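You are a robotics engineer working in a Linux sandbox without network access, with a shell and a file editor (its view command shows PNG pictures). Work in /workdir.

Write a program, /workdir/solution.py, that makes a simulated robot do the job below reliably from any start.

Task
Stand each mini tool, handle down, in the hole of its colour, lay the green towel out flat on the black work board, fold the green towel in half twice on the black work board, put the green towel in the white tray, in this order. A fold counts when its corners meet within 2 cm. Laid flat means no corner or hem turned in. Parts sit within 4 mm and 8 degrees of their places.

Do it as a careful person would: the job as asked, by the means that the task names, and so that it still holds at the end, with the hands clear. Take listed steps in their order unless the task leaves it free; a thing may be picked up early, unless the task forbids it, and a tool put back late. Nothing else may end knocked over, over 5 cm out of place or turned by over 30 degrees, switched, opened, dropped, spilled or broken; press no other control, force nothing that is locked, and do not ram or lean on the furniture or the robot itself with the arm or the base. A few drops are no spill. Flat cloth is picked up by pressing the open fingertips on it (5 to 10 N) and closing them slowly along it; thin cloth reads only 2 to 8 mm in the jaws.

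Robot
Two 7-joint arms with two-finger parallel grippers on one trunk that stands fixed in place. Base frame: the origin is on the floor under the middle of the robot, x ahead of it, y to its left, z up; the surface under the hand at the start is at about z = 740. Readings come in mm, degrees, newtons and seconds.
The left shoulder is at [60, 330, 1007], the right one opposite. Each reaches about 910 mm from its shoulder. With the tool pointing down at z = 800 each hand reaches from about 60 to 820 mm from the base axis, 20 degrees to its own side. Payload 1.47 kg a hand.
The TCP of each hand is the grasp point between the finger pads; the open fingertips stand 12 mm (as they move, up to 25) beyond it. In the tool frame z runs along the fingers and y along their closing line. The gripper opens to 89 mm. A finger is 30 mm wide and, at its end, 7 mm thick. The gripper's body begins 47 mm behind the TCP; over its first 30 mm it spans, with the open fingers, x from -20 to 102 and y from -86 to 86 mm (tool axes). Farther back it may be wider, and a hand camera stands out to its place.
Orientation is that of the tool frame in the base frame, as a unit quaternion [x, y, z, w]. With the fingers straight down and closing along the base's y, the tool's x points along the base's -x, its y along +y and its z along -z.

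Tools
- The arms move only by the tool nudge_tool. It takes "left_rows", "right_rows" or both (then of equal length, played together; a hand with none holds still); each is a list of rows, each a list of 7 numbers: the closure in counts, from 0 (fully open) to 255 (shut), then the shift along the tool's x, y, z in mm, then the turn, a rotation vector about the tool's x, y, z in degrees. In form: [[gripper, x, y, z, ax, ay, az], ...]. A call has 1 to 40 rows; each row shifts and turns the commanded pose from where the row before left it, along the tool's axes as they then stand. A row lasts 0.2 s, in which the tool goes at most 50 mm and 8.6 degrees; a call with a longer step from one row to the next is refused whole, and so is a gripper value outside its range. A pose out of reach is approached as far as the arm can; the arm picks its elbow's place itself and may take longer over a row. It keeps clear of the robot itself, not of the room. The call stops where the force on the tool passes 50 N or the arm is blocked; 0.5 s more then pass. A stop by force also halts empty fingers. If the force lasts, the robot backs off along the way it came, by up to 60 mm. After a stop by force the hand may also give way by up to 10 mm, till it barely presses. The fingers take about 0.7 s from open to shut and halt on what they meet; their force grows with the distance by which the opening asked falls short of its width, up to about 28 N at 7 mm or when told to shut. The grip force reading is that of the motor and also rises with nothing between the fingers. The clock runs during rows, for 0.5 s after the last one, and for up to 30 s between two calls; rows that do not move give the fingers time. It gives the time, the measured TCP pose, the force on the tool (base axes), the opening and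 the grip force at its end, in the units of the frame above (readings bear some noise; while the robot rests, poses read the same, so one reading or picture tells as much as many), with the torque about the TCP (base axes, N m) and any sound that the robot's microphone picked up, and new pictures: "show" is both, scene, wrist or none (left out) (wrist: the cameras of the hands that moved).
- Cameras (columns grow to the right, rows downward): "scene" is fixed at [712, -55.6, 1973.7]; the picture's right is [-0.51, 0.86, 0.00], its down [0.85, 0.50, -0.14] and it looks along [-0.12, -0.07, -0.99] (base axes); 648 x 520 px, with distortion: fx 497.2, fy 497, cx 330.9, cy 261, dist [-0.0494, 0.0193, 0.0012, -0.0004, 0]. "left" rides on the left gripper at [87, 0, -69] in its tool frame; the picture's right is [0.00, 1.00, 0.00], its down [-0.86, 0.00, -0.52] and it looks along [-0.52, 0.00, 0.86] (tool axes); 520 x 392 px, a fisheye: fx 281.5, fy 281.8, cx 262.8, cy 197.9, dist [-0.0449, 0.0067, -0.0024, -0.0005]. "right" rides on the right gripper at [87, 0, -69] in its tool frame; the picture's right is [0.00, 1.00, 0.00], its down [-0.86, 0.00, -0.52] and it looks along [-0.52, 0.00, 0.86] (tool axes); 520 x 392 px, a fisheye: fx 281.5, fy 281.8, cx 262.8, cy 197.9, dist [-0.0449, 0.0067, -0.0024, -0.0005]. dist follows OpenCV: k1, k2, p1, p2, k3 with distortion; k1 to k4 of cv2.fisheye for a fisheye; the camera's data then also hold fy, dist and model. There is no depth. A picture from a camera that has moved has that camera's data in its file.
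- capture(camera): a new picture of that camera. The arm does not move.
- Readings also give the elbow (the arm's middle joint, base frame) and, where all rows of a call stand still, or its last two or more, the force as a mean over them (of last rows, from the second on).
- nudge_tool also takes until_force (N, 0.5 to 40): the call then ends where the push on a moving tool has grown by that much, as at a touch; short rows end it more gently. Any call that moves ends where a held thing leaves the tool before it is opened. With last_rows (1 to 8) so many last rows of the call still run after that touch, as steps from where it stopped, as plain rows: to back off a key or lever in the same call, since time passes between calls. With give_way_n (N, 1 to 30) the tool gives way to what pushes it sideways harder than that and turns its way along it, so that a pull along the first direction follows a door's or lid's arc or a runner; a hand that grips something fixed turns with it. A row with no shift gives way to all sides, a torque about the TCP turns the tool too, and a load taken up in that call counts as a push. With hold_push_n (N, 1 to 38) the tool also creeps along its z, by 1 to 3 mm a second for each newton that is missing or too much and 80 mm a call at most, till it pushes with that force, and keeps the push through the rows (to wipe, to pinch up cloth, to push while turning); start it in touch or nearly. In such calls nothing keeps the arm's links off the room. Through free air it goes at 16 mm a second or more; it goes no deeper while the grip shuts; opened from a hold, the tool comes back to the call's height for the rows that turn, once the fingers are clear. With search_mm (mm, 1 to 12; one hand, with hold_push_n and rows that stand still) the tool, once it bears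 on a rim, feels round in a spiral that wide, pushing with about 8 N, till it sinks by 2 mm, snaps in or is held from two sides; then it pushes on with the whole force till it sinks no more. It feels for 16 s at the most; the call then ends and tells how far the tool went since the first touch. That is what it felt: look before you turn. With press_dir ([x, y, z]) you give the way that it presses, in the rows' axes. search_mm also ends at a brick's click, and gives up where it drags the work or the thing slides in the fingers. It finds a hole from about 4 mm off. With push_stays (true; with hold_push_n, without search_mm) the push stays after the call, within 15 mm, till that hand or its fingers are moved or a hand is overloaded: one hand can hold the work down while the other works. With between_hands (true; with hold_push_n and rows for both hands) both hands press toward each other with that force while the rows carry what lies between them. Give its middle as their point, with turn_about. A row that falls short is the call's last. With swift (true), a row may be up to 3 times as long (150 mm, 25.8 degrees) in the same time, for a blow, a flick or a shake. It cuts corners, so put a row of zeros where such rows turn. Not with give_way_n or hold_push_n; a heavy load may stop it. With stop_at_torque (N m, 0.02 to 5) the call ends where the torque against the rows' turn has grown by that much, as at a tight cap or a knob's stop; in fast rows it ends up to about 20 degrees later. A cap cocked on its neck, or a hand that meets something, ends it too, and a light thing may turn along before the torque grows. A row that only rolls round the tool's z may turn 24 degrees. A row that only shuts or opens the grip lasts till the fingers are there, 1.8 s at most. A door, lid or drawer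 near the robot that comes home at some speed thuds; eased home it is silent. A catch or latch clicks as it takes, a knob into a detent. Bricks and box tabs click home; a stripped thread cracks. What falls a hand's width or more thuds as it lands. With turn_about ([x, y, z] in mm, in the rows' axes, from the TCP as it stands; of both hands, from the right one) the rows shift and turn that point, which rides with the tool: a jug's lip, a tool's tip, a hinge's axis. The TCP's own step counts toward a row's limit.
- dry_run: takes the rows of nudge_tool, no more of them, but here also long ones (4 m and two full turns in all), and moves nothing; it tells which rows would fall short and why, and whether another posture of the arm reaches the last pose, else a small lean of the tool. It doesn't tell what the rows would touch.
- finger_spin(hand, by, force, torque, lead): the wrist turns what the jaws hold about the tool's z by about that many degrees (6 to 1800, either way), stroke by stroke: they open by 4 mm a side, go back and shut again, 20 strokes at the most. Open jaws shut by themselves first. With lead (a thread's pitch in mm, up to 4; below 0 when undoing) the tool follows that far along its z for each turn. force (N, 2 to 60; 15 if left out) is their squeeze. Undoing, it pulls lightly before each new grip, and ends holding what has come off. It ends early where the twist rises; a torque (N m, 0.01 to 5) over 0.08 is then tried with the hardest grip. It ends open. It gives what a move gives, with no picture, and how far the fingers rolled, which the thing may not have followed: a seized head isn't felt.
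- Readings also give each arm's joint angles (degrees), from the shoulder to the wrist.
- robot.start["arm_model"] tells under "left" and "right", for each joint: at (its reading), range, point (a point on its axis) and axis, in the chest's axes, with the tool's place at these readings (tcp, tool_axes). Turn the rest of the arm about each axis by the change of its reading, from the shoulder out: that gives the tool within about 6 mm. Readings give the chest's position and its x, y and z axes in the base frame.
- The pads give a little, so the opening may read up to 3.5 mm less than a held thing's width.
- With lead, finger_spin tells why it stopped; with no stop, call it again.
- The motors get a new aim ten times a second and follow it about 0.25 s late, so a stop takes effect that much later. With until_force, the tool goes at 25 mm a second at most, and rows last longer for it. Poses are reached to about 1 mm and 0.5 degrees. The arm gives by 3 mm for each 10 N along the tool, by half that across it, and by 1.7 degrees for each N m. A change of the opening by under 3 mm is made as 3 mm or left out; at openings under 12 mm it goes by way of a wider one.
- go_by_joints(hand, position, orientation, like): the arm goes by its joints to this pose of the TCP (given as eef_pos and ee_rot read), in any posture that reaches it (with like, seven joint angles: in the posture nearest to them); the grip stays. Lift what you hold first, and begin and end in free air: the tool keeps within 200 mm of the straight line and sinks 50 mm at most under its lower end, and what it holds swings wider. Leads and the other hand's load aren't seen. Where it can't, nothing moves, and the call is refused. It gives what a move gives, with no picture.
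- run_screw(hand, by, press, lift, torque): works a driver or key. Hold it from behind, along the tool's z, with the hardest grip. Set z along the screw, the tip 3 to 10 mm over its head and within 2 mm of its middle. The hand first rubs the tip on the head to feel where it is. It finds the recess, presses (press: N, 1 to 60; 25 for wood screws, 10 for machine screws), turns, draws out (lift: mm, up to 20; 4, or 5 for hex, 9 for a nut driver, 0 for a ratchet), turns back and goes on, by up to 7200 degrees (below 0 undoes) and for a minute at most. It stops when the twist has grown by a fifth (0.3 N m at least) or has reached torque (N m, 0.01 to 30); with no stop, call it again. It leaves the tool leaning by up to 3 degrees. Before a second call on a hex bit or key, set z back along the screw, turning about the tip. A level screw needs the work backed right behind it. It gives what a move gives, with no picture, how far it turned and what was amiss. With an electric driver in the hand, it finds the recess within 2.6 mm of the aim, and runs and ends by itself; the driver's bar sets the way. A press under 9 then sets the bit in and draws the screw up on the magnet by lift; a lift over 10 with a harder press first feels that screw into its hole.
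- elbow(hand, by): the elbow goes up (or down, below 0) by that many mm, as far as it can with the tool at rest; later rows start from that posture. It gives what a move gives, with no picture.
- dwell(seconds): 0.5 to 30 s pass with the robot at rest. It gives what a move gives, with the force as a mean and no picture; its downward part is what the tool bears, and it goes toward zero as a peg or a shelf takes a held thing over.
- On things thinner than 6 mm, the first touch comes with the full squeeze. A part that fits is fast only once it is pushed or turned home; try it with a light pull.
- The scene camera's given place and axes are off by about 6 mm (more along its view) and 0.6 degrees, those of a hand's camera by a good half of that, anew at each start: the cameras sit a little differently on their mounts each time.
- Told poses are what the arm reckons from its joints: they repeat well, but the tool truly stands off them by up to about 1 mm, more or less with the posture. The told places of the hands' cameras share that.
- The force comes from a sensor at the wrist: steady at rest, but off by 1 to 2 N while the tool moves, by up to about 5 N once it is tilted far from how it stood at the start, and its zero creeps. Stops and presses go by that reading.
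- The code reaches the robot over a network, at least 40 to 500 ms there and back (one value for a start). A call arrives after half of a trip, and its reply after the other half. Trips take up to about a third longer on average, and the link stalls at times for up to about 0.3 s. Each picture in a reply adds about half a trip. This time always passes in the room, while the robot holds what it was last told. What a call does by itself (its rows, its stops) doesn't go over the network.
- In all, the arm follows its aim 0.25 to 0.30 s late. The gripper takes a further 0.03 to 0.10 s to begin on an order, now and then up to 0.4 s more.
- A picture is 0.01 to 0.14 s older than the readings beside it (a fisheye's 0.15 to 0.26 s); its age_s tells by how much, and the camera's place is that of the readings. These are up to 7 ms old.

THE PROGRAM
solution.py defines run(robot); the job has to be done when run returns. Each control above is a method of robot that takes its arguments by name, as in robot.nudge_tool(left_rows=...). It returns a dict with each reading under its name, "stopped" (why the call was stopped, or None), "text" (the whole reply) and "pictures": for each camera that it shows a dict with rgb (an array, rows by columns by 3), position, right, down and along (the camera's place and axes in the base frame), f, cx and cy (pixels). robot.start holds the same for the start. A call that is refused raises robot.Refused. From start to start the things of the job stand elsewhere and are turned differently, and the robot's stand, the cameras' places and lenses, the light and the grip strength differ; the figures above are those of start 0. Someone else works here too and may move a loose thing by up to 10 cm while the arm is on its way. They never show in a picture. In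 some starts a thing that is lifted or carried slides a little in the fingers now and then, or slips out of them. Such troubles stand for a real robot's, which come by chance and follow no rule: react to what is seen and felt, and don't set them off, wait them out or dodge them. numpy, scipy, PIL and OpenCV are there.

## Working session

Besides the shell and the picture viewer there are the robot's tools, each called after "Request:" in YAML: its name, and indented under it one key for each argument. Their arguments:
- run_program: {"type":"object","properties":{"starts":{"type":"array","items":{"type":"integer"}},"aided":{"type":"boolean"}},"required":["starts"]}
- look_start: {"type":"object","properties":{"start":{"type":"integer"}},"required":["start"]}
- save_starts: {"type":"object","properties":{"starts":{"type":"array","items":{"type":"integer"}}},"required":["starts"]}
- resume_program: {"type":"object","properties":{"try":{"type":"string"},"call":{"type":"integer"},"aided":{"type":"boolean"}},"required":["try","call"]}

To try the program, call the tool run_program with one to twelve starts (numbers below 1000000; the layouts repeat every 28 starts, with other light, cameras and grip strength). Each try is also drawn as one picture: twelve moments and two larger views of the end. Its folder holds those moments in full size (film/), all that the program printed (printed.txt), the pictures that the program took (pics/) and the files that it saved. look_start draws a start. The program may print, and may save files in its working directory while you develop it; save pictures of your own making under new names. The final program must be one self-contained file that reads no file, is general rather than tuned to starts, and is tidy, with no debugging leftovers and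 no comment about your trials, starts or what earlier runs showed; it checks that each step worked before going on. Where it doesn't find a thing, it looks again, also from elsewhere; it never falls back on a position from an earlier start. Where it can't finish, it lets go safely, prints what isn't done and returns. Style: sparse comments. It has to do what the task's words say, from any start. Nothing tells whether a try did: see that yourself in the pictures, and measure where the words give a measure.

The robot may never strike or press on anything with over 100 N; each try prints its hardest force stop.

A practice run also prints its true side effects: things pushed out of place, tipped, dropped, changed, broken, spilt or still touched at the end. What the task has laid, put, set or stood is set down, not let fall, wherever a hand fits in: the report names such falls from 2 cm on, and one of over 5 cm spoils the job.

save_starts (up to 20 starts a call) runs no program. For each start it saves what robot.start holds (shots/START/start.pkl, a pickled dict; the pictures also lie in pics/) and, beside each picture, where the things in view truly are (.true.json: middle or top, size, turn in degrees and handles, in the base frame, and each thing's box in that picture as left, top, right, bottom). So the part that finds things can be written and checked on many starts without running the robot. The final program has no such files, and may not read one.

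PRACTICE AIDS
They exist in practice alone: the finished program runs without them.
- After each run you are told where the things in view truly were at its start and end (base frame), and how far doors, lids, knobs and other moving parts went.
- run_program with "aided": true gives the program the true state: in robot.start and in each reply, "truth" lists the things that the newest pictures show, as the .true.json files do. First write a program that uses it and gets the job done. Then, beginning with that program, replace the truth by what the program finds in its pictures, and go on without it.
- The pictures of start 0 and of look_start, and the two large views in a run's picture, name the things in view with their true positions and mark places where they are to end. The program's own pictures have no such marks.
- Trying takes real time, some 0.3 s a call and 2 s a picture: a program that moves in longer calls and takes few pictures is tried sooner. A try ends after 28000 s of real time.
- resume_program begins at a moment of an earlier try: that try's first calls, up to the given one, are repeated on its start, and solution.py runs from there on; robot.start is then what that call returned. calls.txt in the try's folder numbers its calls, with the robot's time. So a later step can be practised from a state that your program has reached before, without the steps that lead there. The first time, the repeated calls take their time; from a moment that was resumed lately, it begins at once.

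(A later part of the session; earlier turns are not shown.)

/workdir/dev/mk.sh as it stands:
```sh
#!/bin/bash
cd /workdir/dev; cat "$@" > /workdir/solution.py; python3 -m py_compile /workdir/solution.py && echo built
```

View /workdir/tmp/s.png

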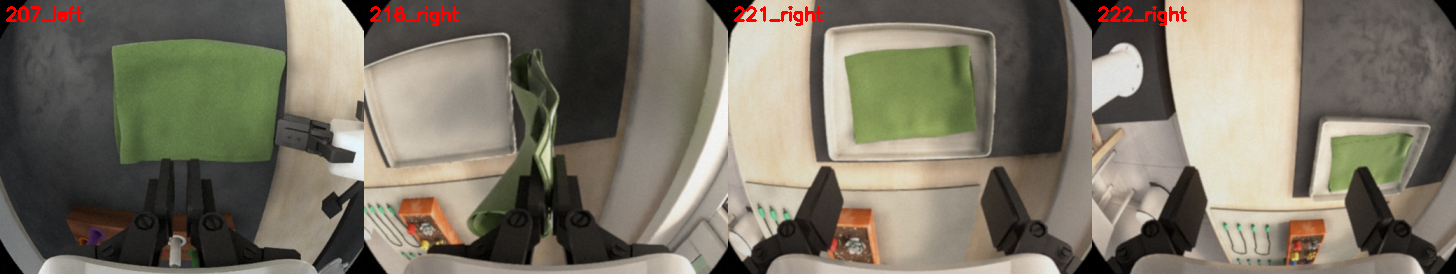

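```bash
cd /workdir/src; wc -l *.py; cat towel.py
```

```text
     8 b2.py
   320 core.py
   314 core_v2.py
    47 dbg.py
    22 dbg_tools.py
    25 dbg_towel.py
     7 final.py
    33 main.py
    14 mkx.py
   171 see_tools.py
   157 see_tools_v2.py
    95 see_towel.py
    82 see_towel_v2.py
   373 tools.py
   202 tools_v2.py
   288 tools_v3.py
   515 towel.py
   244 towel_old.py
   306 towel_v2.py
   349 towel_v3.py
   369 towel_v4.py
   428 towel_v5.py
   507 towel_v6.py
   116 x1.py
    25 x10.py
    31 x11.py
    28 x12.py
    13 x13.py
    14 x14.py
    14 x15.py
    13 x16.py
    16 x17.py
    11 x18.py
    17 x19.py
    15 x2.py
    57 x20.py
     7 x21.py
    10 x22.py
    24 x23.py
    13 x24.py
    34 x25.py
    36 x26.py
     9 x27.py
    27 x28.py
   127 x3.py
    59 x4.py
    20 x5.py
    13 x6.py
    26 x7.py
    19 x8.py
    24 x9.py
   105 xc.py
    38 xg.py
    11 xr.py
    13 xt.py
  5861 total


PINCH_OPENING = 50
PINCH_INSET = 11  # the fingers cover the hem, else the fold's end flops over
HEM_INSETS = {"left": 18, "right": 30}
# Fingertip paths, as (distance back from the goal, height).
SWEEP = ((290, 198), (160, 156), (77, 84), (12, 22), (0, 7))
ARC_UP = ((221, 85), (181, 112), (146, 118), (106, 108))
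ARC_DOWN = ((86, 95), (72, 50), (42, 22), (14, 9), (8, 9))
# The fingertip path into the tray, in lengths of the hanging towel.
TRAIL = ((0.92, 0.98), (0.68, 0.82), (0.31, 0.44), (0.02, 0.12), (-0.08, 0))
SIDES = {"left": 1, "right": -1}


def tip_pose(tip, R, opening=10):
    """The pose that puts the fingers' lowest edge at `tip`."""
    lower = R[:, 0] * 15 * np.sign(R[2, 0]) * (abs(R[2, 0]) > 0.05)
    lower = lower + R[:, 1] * (opening / 2 + 3) * np.sign(R[2, 1]) * (abs(R[2, 1]) > 0.05) * Z
    return tip - R[:, 2] * finger_reach(opening) + lower, R


def pin_pose(pin, tilt, opening):
    """The pose that puts the far finger's inner edge on `pin`, the near finger lower by `tilt`."""
    R = frame(-Y, turn(-Y, tilt) @ -Z)
    return pin - R[:, 2] * finger_reach(opening) - R[:, 1] * np.sign(R[0, 1]) * opening / 2, R


def scoop_pose(lip, tilt, opening, u=X):
    """The pose that puts the lower pad's end on `lip`, the fingers tipped by `tilt` toward `u`."""
    R = frame(np.cross(Z, u), turn(np.cross(u, Z), tilt) @ -Z)
    return lip - R[:, 2] * finger_reach(opening) + R[:, 1] * opening / 2, R


class Towel:
    """Lays the towel out, folds it twice and puts it in the tray."""

    def __init__(self, bot, tools):
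        self.bot, self.tools = bot, tools
        self.seen = self.board_edge = self.tray = self.lane = None
        self.doubted = np.zeros(3)
        self.pinch_bias = {"left": -1.0, "right": 0.0}

    @property
    def block(self):
        return self.tools.block

    def mark(self, tag):
        pass

    def look(self, around=None, height=430, z=BOARD + 2):
        if around is None:
            around = self.block.centre - Y * 235 if self.seen is None else self.seen.centre
        for offset in (0 * X, 0 * X, -Y * 150, Y * 120, -X * 150, X * 120):
            target = at_height(around + offset, BOARD)
            cam = self.bot.fly("right", self.bot.viewpoint("right", target, height, Y, 13), width=FULL_OPEN)
            seen = find_towel(cam, target, z=z, board_edge=self.board_edge)
            if seen and seen.whole:
                self.seen = seen
                return seen
            around, height = seen.centre - offset if seen else around, min(height + 50, 470)
        raise Trouble("the towel is not in sight")

    def find_tray(self):
        around = self.seen.centre - Y * 300 if self.tray is None else self.tray[0]
        for offset in (0 * X, 0 * X, -Y * 120, Y * 120, -X * 120):
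            target = at_height(around + offset, TRAY_RIM)
            cam = self.bot.fly("right", self.bot.viewpoint("right", target, 380, Y), width=FULL_OPEN)
            tray = find_tray(cam, target)
            if tray and norm(tray[0] - target) < 70:
                self.tray = tray
                return
            around = tray[0] - offset if tray else around
        raise Trouble("the tray is not in sight")

    def leaning(self, h, tips, R, toward, most=45):
        """`R` with the fingers tipped `toward` just enough to reach all `tips`, or None."""
        for lean in range(0, most + 1, 3):
            S = turn(np.cross(-Z, toward), lean) @ R
            if all(self.bot.posture(h, tip_pose(tip, S)) is not None for tip in tips):
                return S
        return None

    def bring(self, poses, opening):
        """Brings the hands, one after the other, over the given poses, and checks that the towel is still there."""
        bot = self.bot
        for h in sorted(poses, reverse=True):
            p, R = poses[h]
            high = at_height(p, CRUISE) - Y * 90 * (h == "right" and len(poses) > 1)
            while bot.posture(h, (high, R)) is None:
                high = high + unit(flat(bot.arms[h].shoulder - high)) * 20
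            bot.fly(h, (high, R), look=False)
        bot.move({h: [(p + Z * 120, R)] for h, (p, R) in poses.items()}, width=dict.fromkeys(poses, opening), look=True)
        self.mark('shown %s' % [self.seen.mismatch(bot.pictures[h]) for h in poses])
        if norm(self.seen.centre - self.doubted) > 5 and min(self.seen.mismatch(bot.pictures[h]) for h in poses) > 0.2:
            self.doubted = self.seen.centre
            raise Trouble("the towel may have been moved")

    def touch(self, poses, opening, push):
        bot = self.bot
        bot.move({h: [(p + Z * 35, R), (p + Z * 2, R)] for h, (p, R) in poses.items()}, width=dict.fromkeys(poses, opening))
        bot.shift(dict.fromkeys(poses, 0 * Z), 5, hold_push_n=push)

    def drag(self, poses, shifts):
        """Presses on the towel and draws it along."""
        self.touch(poses, 8, 4)
        n = math.ceil(max(norm(shift) for shift in shifts.values()) / 10)
        self.bot.shift({h: flat(shift) for h, shift in shifts.items()}, n, rest=1, hold_push_n=4)
        self.bot.shift(dict.fromkeys(poses, Z * 90), 3)

    def free(self):
        """Draws the towel out from under the block while the left hand lifts that a little. False if it lay free."""
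        near, far = self.look().corners[1:3]
        u = unit(far - near)
        v = np.cross(Z, u)
        hem = min(np.linspace(near, far, 80) + v * TOWEL[1], key=self.block.clearance)
        depth = -self.block.clearance(hem)
        self.mark('depth %.1f' % depth)
        if depth < -1:
            return False
        tip = (near + far) / 2 + v * 35
        tip = tip + u * np.clip((hem - tip) @ u, -120, 120)
        R = self.leaning("right", [tip + Z * 120], frame(Y), X)
        if R is None:
            raise Trouble("the towel is out of reach")
        poses = {"right": tip_pose(tip, R)}
        self.bring(poses, 8)
        self.tools.lift_block()
        try:
            self.drag(poses, {"right": -v * (depth + 18)})
        finally:
            self.tools.lower_block()
        return True

    def slide(self, centre, u):
        """Presses on the leading part of the flat towel and slides it to a new place."""
        now = self.seen
        Rz = turn(Z, heading(u) - heading(now.u))
        poses, shifts = {}, {}
        for h in HANDS:
            side = now.v * SIDES[h] * 125
            ahead = (centre + Rz @ side - now.centre - side) @ now.u > 0
            for x in range({"left": 90, "right": 120}[h] if ahead else -110, -170, -15):
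                tip = now.centre + now.u * x + side
                while self.block.clearance(tip) < 62:
                    tip = tip - now.v * 4
                goal = centre + Rz @ (tip - now.centre)
                R = self.leaning(h, [tip + Z * 120, goal + Z * 80], frame(-SIDES[h] * Y), X, most=33)
                if R is not None:
                    poses[h], shifts[h] = tip_pose(tip, R), goal - tip
                    break
        if not poses:
            raise Trouble("the towel is out of reach")
        self.bring(poses, 8)
        self.drag(poses, shifts)
        self.clear_left()
        self.look(centre)

    def clear_left(self):
        p, R = self.bot.pose("left")
        if self.block and p[1] < self.block.centre[1]:
            away = (np.array([400, self.block.centre[1] + 40, CRUISE]), frame(-Y))
            self.bot.go({"left": [(at_height(p + unit(flat(away[0] - p)) * 20, max(p[2], 935)), R), away]})
            if norm(self.bot.pose("left")[0] - away[0]) > 40:
                park(self.bot, "left")

    def pinch_spots(self):
        seen = self.seen
        middles = {"left": seen.corners[[0, 3]].mean(0) - seen.v * PINCH_INSET,
                   "right": seen.corners[[1, 2]].mean(0) + seen.v * PINCH_INSET}
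        return {h: middle + seen.u * self.pinch_bias[h] for h, middle in middles.items()}

    def is_flat(self):
        seen = self.seen
        return (abs(seen.lengths - TOWEL[0]).max() < 19 and abs(seen.widths - TOWEL[1]).max() < 18
                and seen.area > 0.94 * TOWEL.prod())

    def lay_out(self):
        self.look()
        self.board_edge = find_board_edge(self.bot.pictures["right"], self.seen.centre[1])
        if self.board_edge is None:
            raise Trouble("the work board is not in sight")
        self.find_tray()
        self.lane = min(self.block.holes[:, 1].min() - 226, self.tray[0][1] + 330)
        self.spread()

    def spread(self, wholly_on_board=True):
        """Draws the towel along until it has no ridge and lies clear of the block."""
        home = np.array([self.board_edge + TOWEL[0] / 2 + 16, self.lane, BOARD + 2])
        for _ in range(8):
            points = self.seen.points[::5]
            overhang = self.board_edge - points[:, 0].min()
            pull = TOWEL[0] - self.seen.lengths.min() + 30
            if not self.is_flat():
                self.slide(home + X * (self.seen.centre[0] - pull - home[0]) * (overhang + pull < 130), X)
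            elif (wholly_on_board and overhang > -3) or min(map(self.block.clearance, points)) < 14:
                self.slide(home, X)
            else:
                return
        raise Trouble("the towel doesn't lie flat on the board")

    def within_reach(self):
        def reached(spot, v):
            return self.block.clearance(spot) > 60 and self.bot.posture("left", tip_pose(spot + Z * 60, frame(-v))) is not None

        for _ in range(3):
            if reached(self.pinch_spots()["left"], self.seen.v):
                return
            x = self.seen.centre[0]
            while not reached(np.array([x + 12, self.lane + 133, BOARD]), Y) and x > 480:
                x -= 8
            self.slide(np.array([x, self.lane, BOARD + 2]), X)
        raise Trouble("the towel is out of reach")

    def pinch(self, spots):
        """Pinches up the top layer and lifts it a little."""
        bot = self.bot
        poses = {h: tip_pose(tip, R, PINCH_OPENING) for h, (tip, R) in spots.items()}
        self.bring(poses, PINCH_OPENING)
        self.touch(poses, PINCH_OPENING, 7)
        self.mark('touch')
        bot.shift(dict.fromkeys(spots, X * 0.1), 8, width=0, rest=3, hold_push_n=7)
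        bot.shift(dict.fromkeys(spots, Z * 22), 2, rest=1)
        self.mark('up')
        if not all(1 < bot.width(h) < 3.25 for h in spots):
            raise Trouble("the pinch is empty or bunched")

    def hangs_even(self):
        """Whether the corners of the half-lifted towel lie alike on both sides of the hands."""
        tips = {h: self.bot.pose(h)[0] for h in HANDS}
        v = unit(flat(tips["left"] - tips["right"]))
        u = np.cross(v, Z)
        for h, tip in tips.items():
            ends = {end: find_towel(self.bot.pictures[h], tip + u * end * 125 - v * SIDES[h] * 20, 75) for end in (-1, 1)}
            if all(ends.values()):
                near, far = (seen.points[np.argmax(seen.points @ (u * end + v * SIDES[h]))] - tip for end, seen in ends.items())
                self.mark('CHK %.0f %.0f' % ((near + far) @ u, (far - near) @ v))
                if abs((near + far) @ u) > 16 or abs((far - near) @ v + 3) > 11:
                    self.pinch_bias[h] += np.clip((near + far) @ u / 8, -4, 4)
                    return False
        return True

    def first_fold(self):
        """Lifts the towel by its middle line, sweeps the hanging halves until they trail, and lays them down."""
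        bot = self.bot
        self.within_reach()
        spots = {h: (tip, frame(-SIDES[h] * self.seen.v)) for h, tip in self.pinch_spots().items()}
        self.pinch(spots)
        bot.move({h: [tip_pose(tip + Z * 100, R)] for h, (tip, R) in spots.items()}, step=20, look=True)
        self.mark('half')
        if min(bot.width(h) for h in HANDS) < 1 or not self.hangs_even():
            raise Trouble("the pinch isn't on the towel's middle line")
        bot.move({h: [tip_pose(tip + Z * 205 - X * 70, R)] for h, (tip, R) in spots.items()}, step=20)
        span, paths = norm(spots["left"][0] - spots["right"][0]), {}
        for h in HANDS:
            end, R = np.array([self.board_edge + 210, self.lane - 5 + SIDES[h] * span / 2, BOARD + 1]), frame(-SIDES[h] * Y)
            S = self.leaning(h, [end + X * 22 + Z * 90], R, X)
            paths[h] = [tip_pose(end - X * back + Z * up, S if back < 200 else R) for back, up in SWEEP]
        bot.move({h: path[:1] + path[:1] * 3 for h, path in paths.items()}, step=22)
        bot.move({h: path[1:] + path[-1:] * 3 for h, path in paths.items()}, step=18)
        self.mark('laid')
        bot.shift(dict.fromkeys(HANDS, X * 8), 2, width=32)
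        bot.move({h: [(bot.pose(h)[0] + shift, bot.pose(h)[1]) for shift in ([22, 0, 10], [14, 0, 60])] for h in HANDS}, step=18)
        self.clear_left()
        self.look(np.array([self.board_edge + 125, self.lane, BOARD]), 330)

    def is_folded(self, size):
        """Whether the outline is that of the towel folded to `size`, with no layer standing out."""
        seen = self.seen
        sides = sorted((seen.lengths, seen.widths), key=np.mean)
        return (all(-30 < side.min() - wanted and side.max() - wanted < 24 for side, wanted in zip(sides, sorted(size)))
                and 0.85 < seen.area / size.prod() < 1.17)

    def twist(self, spot, moves, z=BOARD + 3):
        """Presses the right hand's open fingers on the folded towel, then shifts and turns it."""
        bot, rows = self.bot, []
        R = frame(X if sum(spin for _, spin in moves) > 30 else Y)
        pose = tip_pose(at_height(spot, z), R, FULL_OPEN)
        bot.move({"right": [(pose[0] + Z * 90, R)]}, width={"right": FULL_OPEN})
        self.touch({"right": pose}, FULL_OPEN, 5)
        for shift, spin in moves:
            n = max(2, math.ceil(norm(flat(shift)) / 10), math.ceil(abs(spin) / 6))
            for _ in range(n):
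                rows.append(bot.row(FULL_OPEN, R.T @ flat(shift) / n, (0, 0, -spin / n)))
                R = turn(Z, spin / n) @ R
        for first in range(0, len(rows), 39):
            bot.play({"right": rows[first:first + 39] + [bot.row(FULL_OPEN)]}, hold_push_n=5)
        bot.shift({"right": Z * 90}, 3)

    def to_edge(self, spin, insets, y, over, tolerance):
        """Turns the towel lengthwise, by `spin`, and slides its near side `over` the board's edge, its left side to `y`.
        Returns the points of that side which lie `insets` from its left end."""
        seen = self.seen
        width, depth = sorted((seen.widths.mean(), seen.lengths.mean()))
        goal = np.array([self.board_edge + depth / 2 - over, y - width / 2, BOARD])
        if seen.lengths.mean() < seen.widths.mean():
            pivot = np.array([self.board_edge + math.hypot(depth, width) / 2, self.lane, BOARD])
            self.twist(seen.centre, [(pivot - seen.centre, 0), (0 * Z, spin - heading(seen.u)), (goal - pivot, 0)])
        elif norm(flat(goal - seen.centre)) > 15:
            self.twist(seen.centre, [(goal - seen.centre, -heading(seen.u))])
        for _ in range(5):
            seen = self.look(goal, 300)
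            if norm(flat(seen.centre - goal)) > 35 or seen.lengths.mean() < seen.widths.mean():
                raise Trouble("the towel didn't slide along")
            edge = find_board_edge(self.bot.pictures["right"], seen.centre[1])
            if edge is None or abs(edge - self.board_edge) > 8:
                edge = self.board_edge
            spots = [seen.edge(seen.corners[0] - seen.v * inset + seen.u * 50, -seen.u) for inset in insets]
            excess = np.array([edge - over - spot[0] for spot in spots])
            self.mark('overhang %s edge %.1f' % (over - excess, edge))
            if abs(excess).max() < tolerance and abs(heading(seen.u)) < 6:
                self.board_edge = edge
                return spots
            spin = -heading(np.cross(spots[0] - spots[-1], Z) if len(spots) > 1 else seen.u)
            shift = X * (excess.mean() + np.clip(excess.mean(), -2, 2))
            self.twist(np.mean(spots, axis=0) + X * 80, [(shift, spin)])
        raise Trouble("the towel doesn't stay at the board's edge")

    def edge_pinch(self, spots):
        """Grips both layers at the overhang: one finger pins them, the other takes their edges from below the board's top."""
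        bot, height, wide = self.bot, BOARD + 2.4, 45
        pins = {h: at_height(spot + X * 34, height) for h, spot in spots.items()}
        narrow = max(pin[0] for pin in pins.values()) - self.board_edge + 3.5

        def tilt(opening):
            return math.degrees(math.asin((height - BOARD + 7.2) / (opening + 7)))

        poses = {h: pin_pose(pin, tilt(wide), wide) for h, pin in pins.items()}
        self.bring(poses, wide)
        self.touch(poses, wide, 7)
        stages = ([(tilt(w), w) for w in np.linspace(wide, narrow, 8)], [(t, narrow) for t in np.linspace(tilt(narrow), 2, 7)],
                  [(2, w) for w in (*np.linspace(narrow, 10, 4), 0)])
        for stage in stages:
            rows = {}
            for h, pin in pins.items():
                poses = [pin_pose(pin, *step) for step in stage]
                rows[h] = [bot.row(w, R.T @ (q - p), np.degrees(rotvec(R.T @ S)))
                           for (p, R), (q, S), (_, w) in zip(poses, poses[1:], stage[1:])] + [bot.row(stage[-1][1])] * 3
                bot.asked[h] = stage[-1][1]
            bot.play(rows, hold_push_n=7)
        self.mark('shut')
        bot.shift(dict.fromkeys(pins, Z * 30), 3, rest=3)
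        self.mark('up')
        if not all(2 < bot.width(h) < 4.5 for h in pins) or np.ptp([bot.pose(h)[0][2] for h in pins]) > 4.5:
            raise Trouble("the pinch doesn't hold both layers of the hem")

    def far_hem(self, expected):
        """The points of the lying far hem that the hands belong on, from their pictures."""
        far = dict(expected)
        for h in HANDS * 2:
            seen = find_towel(self.bot.pictures[h], far[h] - X * 15, 60)
            if seen:
                corner = seen.points[np.argmax(seen.points @ (X + Y * SIDES[h]))]
                far[h] = at_height(seen.edge(corner - Y * SIDES[h] * HEM_INSETS[h] - X * 30, X), BOARD)
        self.mark('far %s' % list(far.values()))
        shifts = [far[h] - expected[h] for h in HANDS]
        if norm(shifts[0] - shifts[1]) > 45:
            return {h: point + min(shifts, key=norm) for h, point in expected.items()}
        return far

    def carry_hem(self, far, span, path):
        """Carries the held hem along `path` toward the far hem; returns the direction."""
        v = unit(far["left"] - far["right"])
        u, R, goals = np.cross(v, Z), frame(-v), {}
        for h, across in zip(HANDS, (0, span)):
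            end = far["left"] - v * (across + 2)
            S = self.leaning(h, [end + u * 15 + Z * 50], R, X)
            goals[h] = [tip_pose(end - u * back + Z * up, R if up > 60 else S) for back, up in path]
        self.bot.move(goals, step=7, look=True)
        return u

    def lying_length(self, u):
        """From the fold to the far hem, between the hands."""
        cam = self.bot.pictures["left"]
        line = at_height(self.bot.pose("left")[0], BOARD + 3) + u * np.arange(-170, 70)[:, None, None]
        cloth = cam.sample(line + np.cross(u, Z) * np.arange(72, 79)[:, None], green(cam.rgb))
        return int((np.median(cloth, axis=1) > 1).sum())

    def second_fold(self):
        """Takes the near hem's two layers in both hands and lays them on the far hem."""
        bot, R = self.bot, frame(-Y)
        insets = (HEM_INSETS["left"], TOWEL[0] / 2 - HEM_INSETS["right"])
        self.edge_pinch(dict(zip(HANDS, self.to_edge(-90, insets, self.block.holes[:, 1].min() - 76, 13, 2.5))))
        tips = {h: np.array([self.board_edge - 110, bot.pose(h)[0][1] + SIDES[h], BOARD]) for h in HANDS}
        span, way_back = norm(tips["left"] - tips["right"]), [(105, 35), (0, 25)]
        for _ in range(3):
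            bot.move({h: [tip_pose(tip + [x, 0, z], R) for x, z in way_back] for h, tip in tips.items()}, step=16)
            far = {h: tip + X * 272 for h, tip in tips.items()}
            self.carry_hem(far, span, ARC_UP)
            far = self.far_hem(far)
            u = self.carry_hem(far, span, ARC_DOWN)
            self.mark('laid B%d' % self.lying_length(u))
            if self.lying_length(u) > TOWEL[1] / 2:
                break
            way_back = [(205, 75), (105, 90), (0, 25)]
        bot.shift(dict.fromkeys(HANDS, u * 22), 4, width=40, rest=2)
        bot.shift(dict.fromkeys(HANDS, Z * 70 - u * 8), 6)
        bot.shift({"right": Z * 30 - Y * 90}, 2)
        self.clear_left()
        self.look((far["left"] + far["right"]) / 2 - u * 75, 300, BOARD + 4)

    def scoop(self, spot):
        """Sets the right hand's lower finger as a ramp at the board's edge, slides the towel onto it and grips all layers."""
        bot, tilt, opening = self.bot, 52, 34
        lip = np.array([self.board_edge - 12, spot[1], BOARD + 6])
        bot.fly("right", scoop_pose(at_height(lip + X * 40, CRUISE - 25), 15, opening), width=opening, look=False)
        bot.move({"right": [scoop_pose(lip + Z * up, tilt, opening) for up in (50, 0)]}, step=30)
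        for way in (-Z, X):
            bot.shift({"right": way * 18}, 14, until_force=2.5)
            lip += way * (way @ (bot.pose("right")[0] - scoop_pose(lip, tilt, opening)[0]) - 0.7)
            bot.move({"right": [scoop_pose(lip, tilt, opening)]})
        self.mark('lip %.1f %.1f' % (lip[0] - self.board_edge, lip[2] - BOARD))
        if not -7 < lip[2] - BOARD < 1 or abs(lip[0] - self.board_edge) > 5:
            raise Trouble("the finger didn't find the board's edge")
        tip = spot + X * 125 + Y * 15
        R = self.leaning("left", [tip + Z * 120], frame(-Y), -Y, most=30)
        if R is None:
            raise Trouble("the towel is out of reach")
        poses = {"left": tip_pose(at_height(tip, BOARD + 4), R)}
        self.bring(poses, 8)
        self.drag(poses, {"left": X * (lip[0] - spot[0] - 24)})
        self.mark('pushed')
        self.clear_left()
        bot.move({"right": [scoop_pose(lip + X * ahead + Z * 10, tilt, opening) for ahead in (0, 12)]}, step=4)
        bot.shift({"right": 0 * Z}, 4, width=0, rest=3)
        self.mark('shut')
        if not 3.8 < bot.width("right") < 6.5:
            self.slip_out(X)
            raise Trouble("the grip doesn't hold all four layers")

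    def slip_out(self, u):
        """Lifts the upper finger and draws the lower one out from under the towel."""
        bot, R = self.bot, self.bot.pose("right")[1]
        bot.shift({"right": R[:, 1] * 11}, 4, width=26, rest=1)
        bot.shift({"right": -u * 22}, 5)
        bot.shift({"right": -R[:, 2] * 90}, 8)

    def into_tray(self):
        """Lifts the folded towel by its open side and trails it into the tray, far end first."""
        bot, inset = self.bot, 50
        spot = self.to_edge(90, [inset], np.clip(-90, self.lane + 40, self.lane + 110), -9, 7)[0]
        self.mark('ready')
        hang = self.seen.lengths.mean() - 14
        self.find_tray()
        self.scoop(spot)
        start = np.array([self.board_edge, spot[1], BOARD])
        way = [scoop_pose(start + X * 45 + Z * 100, 25, 5), scoop_pose(start + X * hang + Z * (hang + 45), 10, 5)]
        for _ in range(3):
            centre, u = self.tray
            end = at_height(centre, TRAY_FLOOR + 8) - u * (hang / 2 - 38) + np.cross(Z, u) * (TOWEL[1] / 4 - inset)
            top = end + u * hang + Z * (hang + 35)
            lean = next((t for t in range(6, 40, 3) if bot.posture("right", scoop_pose(top, t, 5, u)) is not None), 40)
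            bot.move({"right": way + [scoop_pose(top, lean, 5, u)]}, step=20, look=True)
            tray, way = find_tray(bot.pictures["right"], centre, 260), []
            self.mark('up %s' % (tray and (tray[0] - centre)[:2],))
            if not tray or norm(tray[0] - centre) < 15:
                break
            self.tray = tray
        bot.move({"right": [scoop_pose(end + u * a * hang + Z * b * hang, lean if b > 0.6 else 25, 5, u)
                            for a, b in TRAIL]}, step=14)
        self.slip_out(u)
        self.look(centre, 330, TRAY_FLOOR + 5)
        self.settle()

    def settle(self):
        """Draws the towel off the tray's wall if it leans there."""
        for _ in range(3):
            self.tray = find_tray(self.bot.pictures["right"], self.tray[0], 260) or self.tray
            centre, u = self.tray
            offsets = (self.seen.points - centre) @ np.column_stack([u, np.cross(Z, u)])
            self.mark('room %s' % (TRAY_HALF - abs(offsets).max(0)))
            if (abs(offsets) < TRAY_HALF - 4).all():
                return
            if (abs(offsets.mean(0)) > TRAY_HALF - 60).any():
                break
            self.twist(self.seen.centre, [(centre - self.seen.centre, heading(u) - heading(self.seen.u))], TRAY_FLOOR + 6)
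            self.look(centre, 330, TRAY_FLOOR + 5)
        raise Trouble("the towel doesn't lie inside the tray")

    def let_go(self):
        """Lowers what the hands hold, opens them and takes them up."""
        bot = self.bot
        shut = [h for h in HANDS if bot.asked[h] == 0]
        if shut:
            drop = min(bot.pose(h)[0][2] for h in shut) - BOARD - 32
            bot.shift(dict.fromkeys(shut, -Z * drop), int(np.clip(drop / 5, 1, 40)), until_force=5)
            bot.shift(dict.fromkeys(shut, Z), 3, width=45, rest=2)
        low = [h for h in HANDS if bot.pose(h)[0][2] < BOARD + 110]
        if low:
            bot.shift(dict.fromkeys(low, Z * 90), 4)
        self.clear_left()

    def fold(self):
        def flatten():
            self.let_go()
            self.look()
            self.spread(wholly_on_board=False)

        attempt(self.first_fold, 4, flatten)
        if not self.is_folded(TOWEL / [2, 1]):
            raise Trouble("the first fold is uneven")
        attempt(self.second_fold, 4, lambda: self.back_off(TOWEL / [2, 1]))
        if not self.is_folded(TOWEL / 2):
            raise Trouble("the second fold is uneven")

    def put_away(self):
        attempt(self.into_tray, 4, lambda: self.back_off(TOWEL / 2))
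        if not self.is_folded(TOWEL / 2):
            raise Trouble("the towel has come unfolded in the tray")

    def back_off(self, size):
        """Lets go after a failed try and checks that the towel is fit for another."""
        self.let_go()
        self.look()
        if not self.is_folded(size) or self.seen.centre[1] < self.tray[0][1] + TRAY_HALF[1]:
            raise Trouble("the towel no longer lies folded on the board")
```

```bash
cd /workdir/src; cat mk.sh; cat final.py; cat S.json; ls; ls ../dev; cat main.py
```

```text
cd /workdir/src; python3 mkx.py v.json core.py dbg.py see_tools.py tools.py dbg_tools.py see_towel.py towel.py dbg_towel.py main.py x21.py
import re,ast
src=''.join(open('/workdir/src/'+f).read() for f in 'core.py see_tools.py tools.py see_towel.py towel.py main.py'.split())
src=re.sub(r'    def mark\(self, tag\):\n        pass\n\n','',src)
src=re.sub(r'^ *self\.mark\(.*\n','',src,flags=re.M)
assert 'mark(' not in src and "V[" not in src
ast.parse(src)
open('/workdir/solution.py','w').write(src); print(len(src.splitlines()),'lines; longest',max(map(len,src.splitlines())))
{"0": 0, "1": 0, "2": 0, "3": -50, "4": 0, "5": 100, "6": 0, "7": 0, "8": 0, "9": 0, "10": 0, "11": 0, "12": -100, "13": 0, "14": -100, "15": -50, "16": -100, "17": 0, "18": 0, "19": -50, "20": 0, "21": 0, "22": 0, "23": 0, "24": 50, "25": 50, "26": -100, "27": 50, "28": 0, "29": 0, "30": 0, "31": -50, "32": 0, "33": 100, "34": 0, "35": 0, "36": 0, "37": 0, "38": 0, "39": 0}S.json
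b.sh
b2.py
core.py
core_v2.py
dbg.py
dbg_tools.py
dbg_towel.py
final.py
main.py
mk.sh
mkx.py
r.sh
rep.sh
see_tools.py
see_tools_v2.py
see_towel.py
see_towel_v2.py
tools.py
tools_v2.py
tools_v3.py
towel.py
towel_old.py
towel_v2.py
towel_v3.py
towel_v4.py
towel_v5.py
towel_v6.py
v.json
v0.json
x1.py
x10.py
x11.py
x12.py
x13.py
x14.py
x15.py
x16.py
x17.py
x18.py
x19.py
x2.py
x20.py
x21.py
x22.py
x23.py
x24.py
x25.py
x26.py
x27.py
x28.py
x3.py
x4.py
x5.py
x6.py
x7.py
x8.py
x9.py
xc.py
xg.py
xr.py
xt.py
base.py
blk.py
chk.py
cl.py
clip.py
depth.py
e1.py
e2.py
e3.py
e4.py
e5.py
e6.py
e7.py
edge.py
edge2.py
ends.py
ev.py
f1sig.py
f2.py
f3.py
f4.py
f5.py
f6.py
fake.py
fh.py
fh2.py
fh3.py
gap.py
hov.py
hov2.py
hov3.py
ik2.py
ik_scoop.py
inset.py
kin.py
laid.py
last.py
mk.sh
model.py
off.py
reach.py
reach2.py
reach3.py
rep.py
ridge.py
ridge2.py
ridge3.py
ridge4.py
sheet.py
st.py
st2.py
stages.py
t1.py
t2.py
t3.py
tab2.py
tv1.py
tv2.py
v1.py
zoom.py


def prepare(tools, towel):
    """Surveys the block, and frees the towel first if the block stands on it."""
    for _ in range(3):
        tools.survey()
        if not towel.free():
            break
    else:
        tools.survey()
    park(tools.bot, "right")


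def run(robot):
    bot = Robot(robot)
    tools = Tools(bot)
    towel = Towel(bot, tools)
    steps = [("find the tool block", lambda: attempt(lambda: prepare(tools, towel), 4, towel.let_go)),
             ("stand the tools in their holes", tools.run),
             ("lay the towel out on the board", lambda: attempt(towel.lay_out, 3, towel.let_go)),
             ("fold the towel twice", towel.fold),
             ("put the towel in the tray", towel.put_away)]
    try:
        while steps:
            steps[0][1]()
            print("Done:", steps.pop(0)[0])
    except Trouble as trouble:
        print(f"Stopped because {trouble}. Not done: " + "; ".join(name for name, _ in steps))
    for finish in (towel.let_go, lambda: park(bot, "right"), lambda: park(bot, "left")):
        try:
            finish()
        except Trouble as trouble:
            print("Could not clear the hands:", trouble)
```

```bash
cd /workdir; cat dev/ridge4.py; cat src/see_towel.py; cat src/dbg_towel.py src/x21.py src/mkx.py; cat src/v.json; cat dev/rep.py
```

```text
import sys,glob,os,pickle
sys.path.insert(0,'/workdir/dev'); sys.path.insert(0,'/workdir/tmp')
from off import *
from mont import mont
g=load('core.py','see_towel.py') if 0 else load('core.py','see_tools.py','see_towel.py'); globals().update(g)
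L=pickle.load(open('/workdir/tmp/half.pkl','rb'))
def feat(f):
    j=pic(f); rgb=cv2.GaussianBlur(j['rgb'].astype(np.float32),(0,0),1.2); cx,cy=int(j['cx']),int(j['cy'])
    sat=(rgb[...,1]-rgb[...,2])/(rgb[...,1]+rgb[...,2]+10)
    rows=slice(cy-110,cy-30)
    lying=np.median(np.c_[sat[rows,cx-150:cx-100],sat[rows,cx+100:cx+150]])
    mid=sat[cy-25:cy+15,cx-30:cx+30]; low=np.percentile(sat[cy-60:cy-10,cx-40:cx+40],20)
    w=(mid>(low+lying)/2).sum(1).mean()
    m=green(j['rgb'])>1
    wid=m[cy+10:cy+30,cx-60:cx+60].sum(1).mean()
    beside=m[cy+40:cy+70,cx-60:cx+60].sum()
    lg=np.log(rgb[...,1]+10); gy=abs(cv2.Sobel(lg,-1,0,1))/8; inner=cv2.erode(m.astype(np.uint8),np.ones((7,7)))>0
    gs=abs(cv2.Sobel(sat,-1,0,1))/8/lying
    box=(slice(cy-60,cy+15),slice(cx-25,cx+25))
    return w,wid,beside,np.percentile((gy*inner)[box],98)*1000,np.percentile((gs*inner)[box],98)*1000
if not os.path.exists('/workdir/tmp/feat.pkl') or len(sys.argv)>3: pickle.dump([(feat(f),f) for f in L],open('/workdir/tmp/feat.pkl','wb'))
F=pickle.load(open('/workdir/tmp/feat.pkl','rb'))
name=lambda f:'%s:%s%s'%(f.split('/')[3][1:3],f.split('/')[3][-3:],'l' if 'left' in f else 'r')
bad='49:306r 58:361r 62:385r 45:254r 45:261r 62:387r 50:329r 62:381r 53:340r 45:262r'.split()
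for i in range(5):
    S_=sorted(F,key=lambda t:-t[0][i]); print(i,' '.join('%s%s=%.0f'%('*' if name(f) in bad else '',name(f),v[i]) for v,f in S_[:26]),'| median %.0f'%np.median([t[0][i] for t in F]))
i=int(sys.argv[1]); ims=[]
for v,f in sorted(F,key=lambda t:-t[0][i])[:int(sys.argv[2])]:
    im=cv2.imread(f)[110:280,185:345]; im=(255*(im/255.)**.85).astype('uint8')
    cv2.putText(im,'%s %.0f'%(name(f),v[i]),(3,14),0,.45,(0,0,255),1); ims.append(im)
cv2.imwrite('/workdir/tmp/s.png',mont(ims,10))


TOWEL = np.array([423.0, 300.0])
BOARD_HEIGHT = 9
TRAY_HALF, TRAY_RIM, TRAY_FLOOR = np.array([140.0, 110.0]), BOARD + 30, BOARD + 4


def green(rgb):
    """Over 1 on green cloth, passing 1 at its edge."""
    r, g, b = np.moveaxis(cv2.GaussianBlur(rgb.astype(np.float32), (0, 0), 0.8), -1, 0)
    over_red, over_blue = (g - r) / (g + r + 10), (g - b) / (g + b + 10)
    hue = (over_red + 0.6 * over_blue > 0.085) & (over_red > -0.005) & (over_blue > 0.05)
    chroma = np.where(hue, g - 0.62 * r - 0.38 * b, 0)
    return chroma / (0.45 * cv2.dilate(chroma, np.ones((5, 5), np.uint8)) + 1)


class Outline:
    """A towel's edge. `u` runs away from the robot; corners: near left, near right, far right, far left."""

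    def __init__(self, points, area, whole):
        self.points, self.area, self.whole = points, area, whole
        angle = cv2.minAreaRect(points[:, :2].astype(np.float32))[2]
        u = turn(Z, (angle + 45) % 90 - 45) @ X
        v = np.cross(Z, u)
        c = self.corners = np.array([points[np.argmax(points @ d)] for d in (v - u, -u - v, u - v, u + v)])
        self.u = unit(c[2] + c[3] - c[0] - c[1] + np.cross(c[0] + c[3] - c[1] - c[2], Z))
        self.v = np.cross(Z, self.u)
        self.centre = c.mean(0)
        self.lengths = np.array([(c[3] - c[0]) @ self.u, (c[2] - c[1]) @ self.u])
        self.widths = np.array([(c[0] - c[1]) @ self.v, (c[3] - c[2]) @ self.v])

    def edge(self, start, direction, half=13):
        """Where the line from `start` leaves the cloth."""
        offsets = self.points - start
        along = offsets[(abs(offsets @ np.cross(Z, direction)) < half) & (offsets @ direction > 0)] @ direction
        if not len(along):
            raise Trouble("the towel's edge is not in sight")
        return start + direction * np.median(along)

    def mismatch(self, cam):
        """The share of the edge in view that a later picture doesn't show in its place."""
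        edge = self.points[::5, None]
        outward = (edge - self.centre) / np.linalg.norm(edge - self.centre, axis=-1, keepdims=True)
        pairs = edge + outward * np.array([-14, 14])[:, None]
        cloth = cam.sample(pairs, green(cam.rgb)) > 1
        in_view = cam.sees(pairs).all(1) & (np.linalg.norm(edge[:, 0, :2] - cam.pos[:2], axis=1) < 260)
        return ((cloth != [True, False]).any(1) & in_view).sum() / max(in_view.sum(), 20)


def find_towel(cam, around, half=420, z=BOARD + 2, board_edge=None):
    grid = Grid(at_height(around, z), half, half, 1)
    if board_edge:
        grid.points[..., 2] -= BOARD_HEIGHT * np.clip((board_edge - 15 - grid.points[..., 0]) / 15, 0, 1)
    seen = cam.sees(grid.points)
    mask = ((cam.sample(grid.points, green(cam.rgb)) > 1) & seen).astype(np.uint8)
    count, labels, stats, _ = cv2.connectedComponentsWithStats(cv2.morphologyEx(mask, cv2.MORPH_OPEN, np.ones((9, 9))))
    if count < 2 or stats[1:, 4].max() < 4000:
        return None
    mask &= cv2.dilate((labels == 1 + stats[1:, 4].argmax()).astype(np.uint8), np.ones((13, 13)))
    cells = max(cv2.findContours(mask, cv2.RETR_EXTERNAL, cv2.CHAIN_APPROX_NONE)[0], key=cv2.contourArea)
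    free = cv2.erode(seen.astype(np.uint8), np.ones((5, 5)), borderValue=0)[cells[:, 0, 1], cells[:, 0, 0]]
    return Outline(grid.point(cells[:, 0]), cv2.contourArea(cells), free.mean() > 0.99)


def find_board_edge(cam, y):
    """The x at which the light table gives way to the dark board, or None."""
    grid = Grid([480, y, BOARD], 130, 400, 2)
    light = np.log(cam.sample(grid.points).astype(np.float32).min(-1) + 10)
    cloth = cv2.morphologyEx(cam.sample(grid.points, green(cam.rgb)), cv2.MORPH_OPEN, np.ones((3, 3)))
    bare = cam.sees(grid.points) & (cv2.dilate(cloth, np.ones((11, 11))) < 0.3)
    profile = (np.clip(light[:-3] - light[3:], 0, 0.7) * bare[:-3] * bare[3:]).sum(1)
    if profile.max() < 8:
        return None
    rows = np.arange(len(profile))
    near = abs(rows - profile.argmax()) < 4
    return float(grid.point([0, np.average(rows[near], weights=profile[near] ** 2) + 1.5])[0])


def find_tray(cam, around, half=330):
    """The tray's middle and the direction of its long side, or None."""
    best = (0, None, None)
    for angle in range(-42, 43, 3):
        grid = Grid(at_height(around, TRAY_RIM), half, half, 2, turn(Z, angle) @ X)
        light = np.log(cam.sample(grid.points).astype(np.float32).min(-1) + 10)
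        seen = cam.sees(grid.points)
        a, b = (TRAY_HALF / grid.step).astype(int)
        sides = []
        for axis, offset, length in ((0, a, b), (1, b, a)):
            rise = np.clip(np.roll(light, -2, axis) - np.roll(light, 2, axis), -0.6, 0.6)
            rise = cv2.blur(rise * seen, (2 * length - 15, 1) if axis == 0 else (1, 2 * length - 15))
            sides += [np.roll(rise, offset, axis), -np.roll(rise, -offset, axis)]
        _, score, _, cell = cv2.minMaxLoc(cv2.GaussianBlur(np.mean(sides, axis=0), (0, 0), 1))
        if score > best[0]:
            best = (score, grid.point(cell), grid.u)
    return best[1:] if best[0] > 0.27 else None

def gaps():
    t = tc(); f = lambda a, b: (t[a] - t[b])[:2].astype(int).tolist()
    return 'fold1 %s %s fold2 MAX %d rel %s' % (f(3, 0), f(2, 1), max(norm(a - b) for a in t for b in t), (t - t[3])[:3].astype(int).tolist())
def _mark(s, tag):
    if tag == 'up': sh(s.bot, '  raised')
    if tag == 'half' or tag.startswith('far'): log('  TENS', ['%.1f' % s.bot.force(h)[1] for h in HANDS])
    if tag == 'shut': sh(s.bot, '  closed')
    if tag == 'touch':
        t = tc(); log('  OFF', ['%.1f' % ((s.bot.pose(h)[0] - t[i].mean(0)) @ unit(flat(t[i[1]] - t[i[0]]))) for h, i in (('left', [0, 3]), ('right', [1, 2]))], 'My', ['%.2f' % s.bot.state[h + '_moment'][1] for h in HANDS])
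    if tag == 'ready': tag += ' ' + gaps().split('fold2')[1]
    if tag.startswith('laid B'): log('TRIAL', tag[5:], 'T%.0f z%.0f/%.0f' % (s.bot.force('right')[1], s.bot.force('left')[2], s.bot.force('right')[2]))
    if tag.startswith(('room', 'up [', 'up N')): log('TRIAL', tag.replace(' ', '').replace('.', ','))
    ptc(s.bot, '  ' + tag)
Towel.mark = _mark
def _lk(s, r, *a, **k):
    t = tc(); log('  look t', s.bot.state['t'], 'centre', r.centre[:2], 'yaw %.1f' % heading(r.u), r.lengths, r.widths, 'area %.3f' % (r.area / TOWEL.prod()), 'true', t[:, :2].astype(int).tolist(), 'err', (r.centre - t.mean(0))[:2])
wrap(Towel, 'look', _lk)
wrap(Towel, 'find_tray', lambda s, r: log('  tray', s.tray[0][:2], '%.0f' % heading(s.tray[1]), 'true', TRUTH.get('white tray', {}).get('centre'), 'edge', s.board_edge))
wrap(Towel, 'slide', None, lambda s, c, u: log(' SLIDE', (c - s.seen.centre)[:2], 'turn %.0f' % -heading(s.seen.u), 'to', c[:2]))
wrap(Towel, 'first_fold', lambda s, r: log('GAP1', gaps().split('fold2')[0], s.seen.lengths.round(), s.seen.widths.round()))
wrap(Towel, 'second_fold', lambda s, r: log('GAP2', gaps().split('fold2')[1], s.seen.lengths.round(), s.seen.widths.round()))
wrap(Towel, 'into_tray', lambda s, r: log('GAP3', gaps().split('fold2')[1], s.seen.lengths.round(), s.seen.widths.round(), 't', int(s.bot.state['t']), 'real', int(time.time() - T0)))
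wrap(Tools, 'lift_block', lambda s, r: sh(s.bot, 'LIFTED', ['left']))
wrap(Tools, 'lower_block', lambda s, r: log('LOWERED', TRUTH.get('tool block', {}).get('centre'), TRUTH.get('tool block', {}).get('yaw')))

V = dict(pl=13, pr=13, dx=4, lay=((0.92, 0.98), (0.68, 0.82), (0.31, 0.44), (0.02, 0.12), (-0.08, 0)), tools=1)
_run0, _trun = run, Tools.run
def run(robot):
    V.update(VARIANTS[START]); log(VARIANTS[START])
    if not V['tools']: Tools.run = lambda s: None
    _run0(robot)
import sys,json
V={int(k):v for k,v in json.load(open(sys.argv[1])).items()}
S=json.load(open('/workdir/src/S.json'))
for k in V: V[k]['s']=S[str(k%28)]
src=''.join(open('/workdir/src/'+f).read() for f in sys.argv[2:])
src+=f'''
VARIANTS={V}
_run=run
def run(robot):
    try: _run(robot)
    except Exception:
        import traceback; log(traceback.format_exc()[-700:]); print('CRASH')
'''
open('/workdir/solution.py','w').write(src); compile(src,'s','exec'); print('built',list(V))
{"387":{"st":4,"rel":0},"361":{"st":4,"rel":0}}
import sys,glob,re
for d in sorted(glob.glob('/workdir/runs/%s_start*'%sys.argv[1]),key=lambda d:int(d.split('start')[1])):
    out=[]
    for l in open(d+'/log.txt'):
        l=l.strip()
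        if l.startswith('{'): out.append(re.sub(r"[' {}]",'',l))
        elif l.startswith('GAP1'): out.append('F1 '+re.sub(r'[ .]+',' ',l[11:]).replace(', ',',').replace(' ]',']'))
        elif l.startswith(('GAP2','GAP3','ready')):
            m=re.search(r'MAX (\d+) rel (\[\[.*?\]\])',l); r=eval(m[2]); rest=re.findall(r'\[([\d. ]+)\]',l[m.end():])
            out.append('%s %s %s'%({'GAP2':'F2','GAP3':'END','read':'rdy'}[l[:4]],m[1],' '.join('%d,%d'%tuple(p[:2]) for p in r) if l[0]=='G' else '')+(' L'+'/'.join(rest).replace('.','') if l.startswith('GAP') else '')+(' t'+l.split(' t ')[1].split()[0] if l.startswith('GAP3') else ''))
        elif l.startswith('PRINT Done'): pass
        elif l.startswith(('raised','closed')):
            w=[x for x in re.findall(r' w([\d.]+)',l) if float(x)<20]; g=[int(x) for x,y in zip(re.findall(r' g(\d+)',l),re.findall(r' w([\d.]+)',l)) if float(y)<7]; out.append(l[0]+'/'.join(w)+('!g%d'%min(g) if g and min(g)<15 else ''))
        elif l.startswith('TENS') and len(sys.argv)>2: out.append('T'+'/'.join(eval(l[5:])))
        elif l.startswith('TRIAL'): out.append(l[6:])
        elif l.startswith('lip'): out.append(l.split(' t ')[0])
        elif re.search(r'stopped|Error|Trouble|Refused|PRINT|SHORT|MOVED|CHK',l): out.append(re.sub(r' t [\d.]+ true.*','',l)[:int(sys.argv[2]) if len(sys.argv)>2 else 110])
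    print(d.split('start')[1],'; '.join(out))
```

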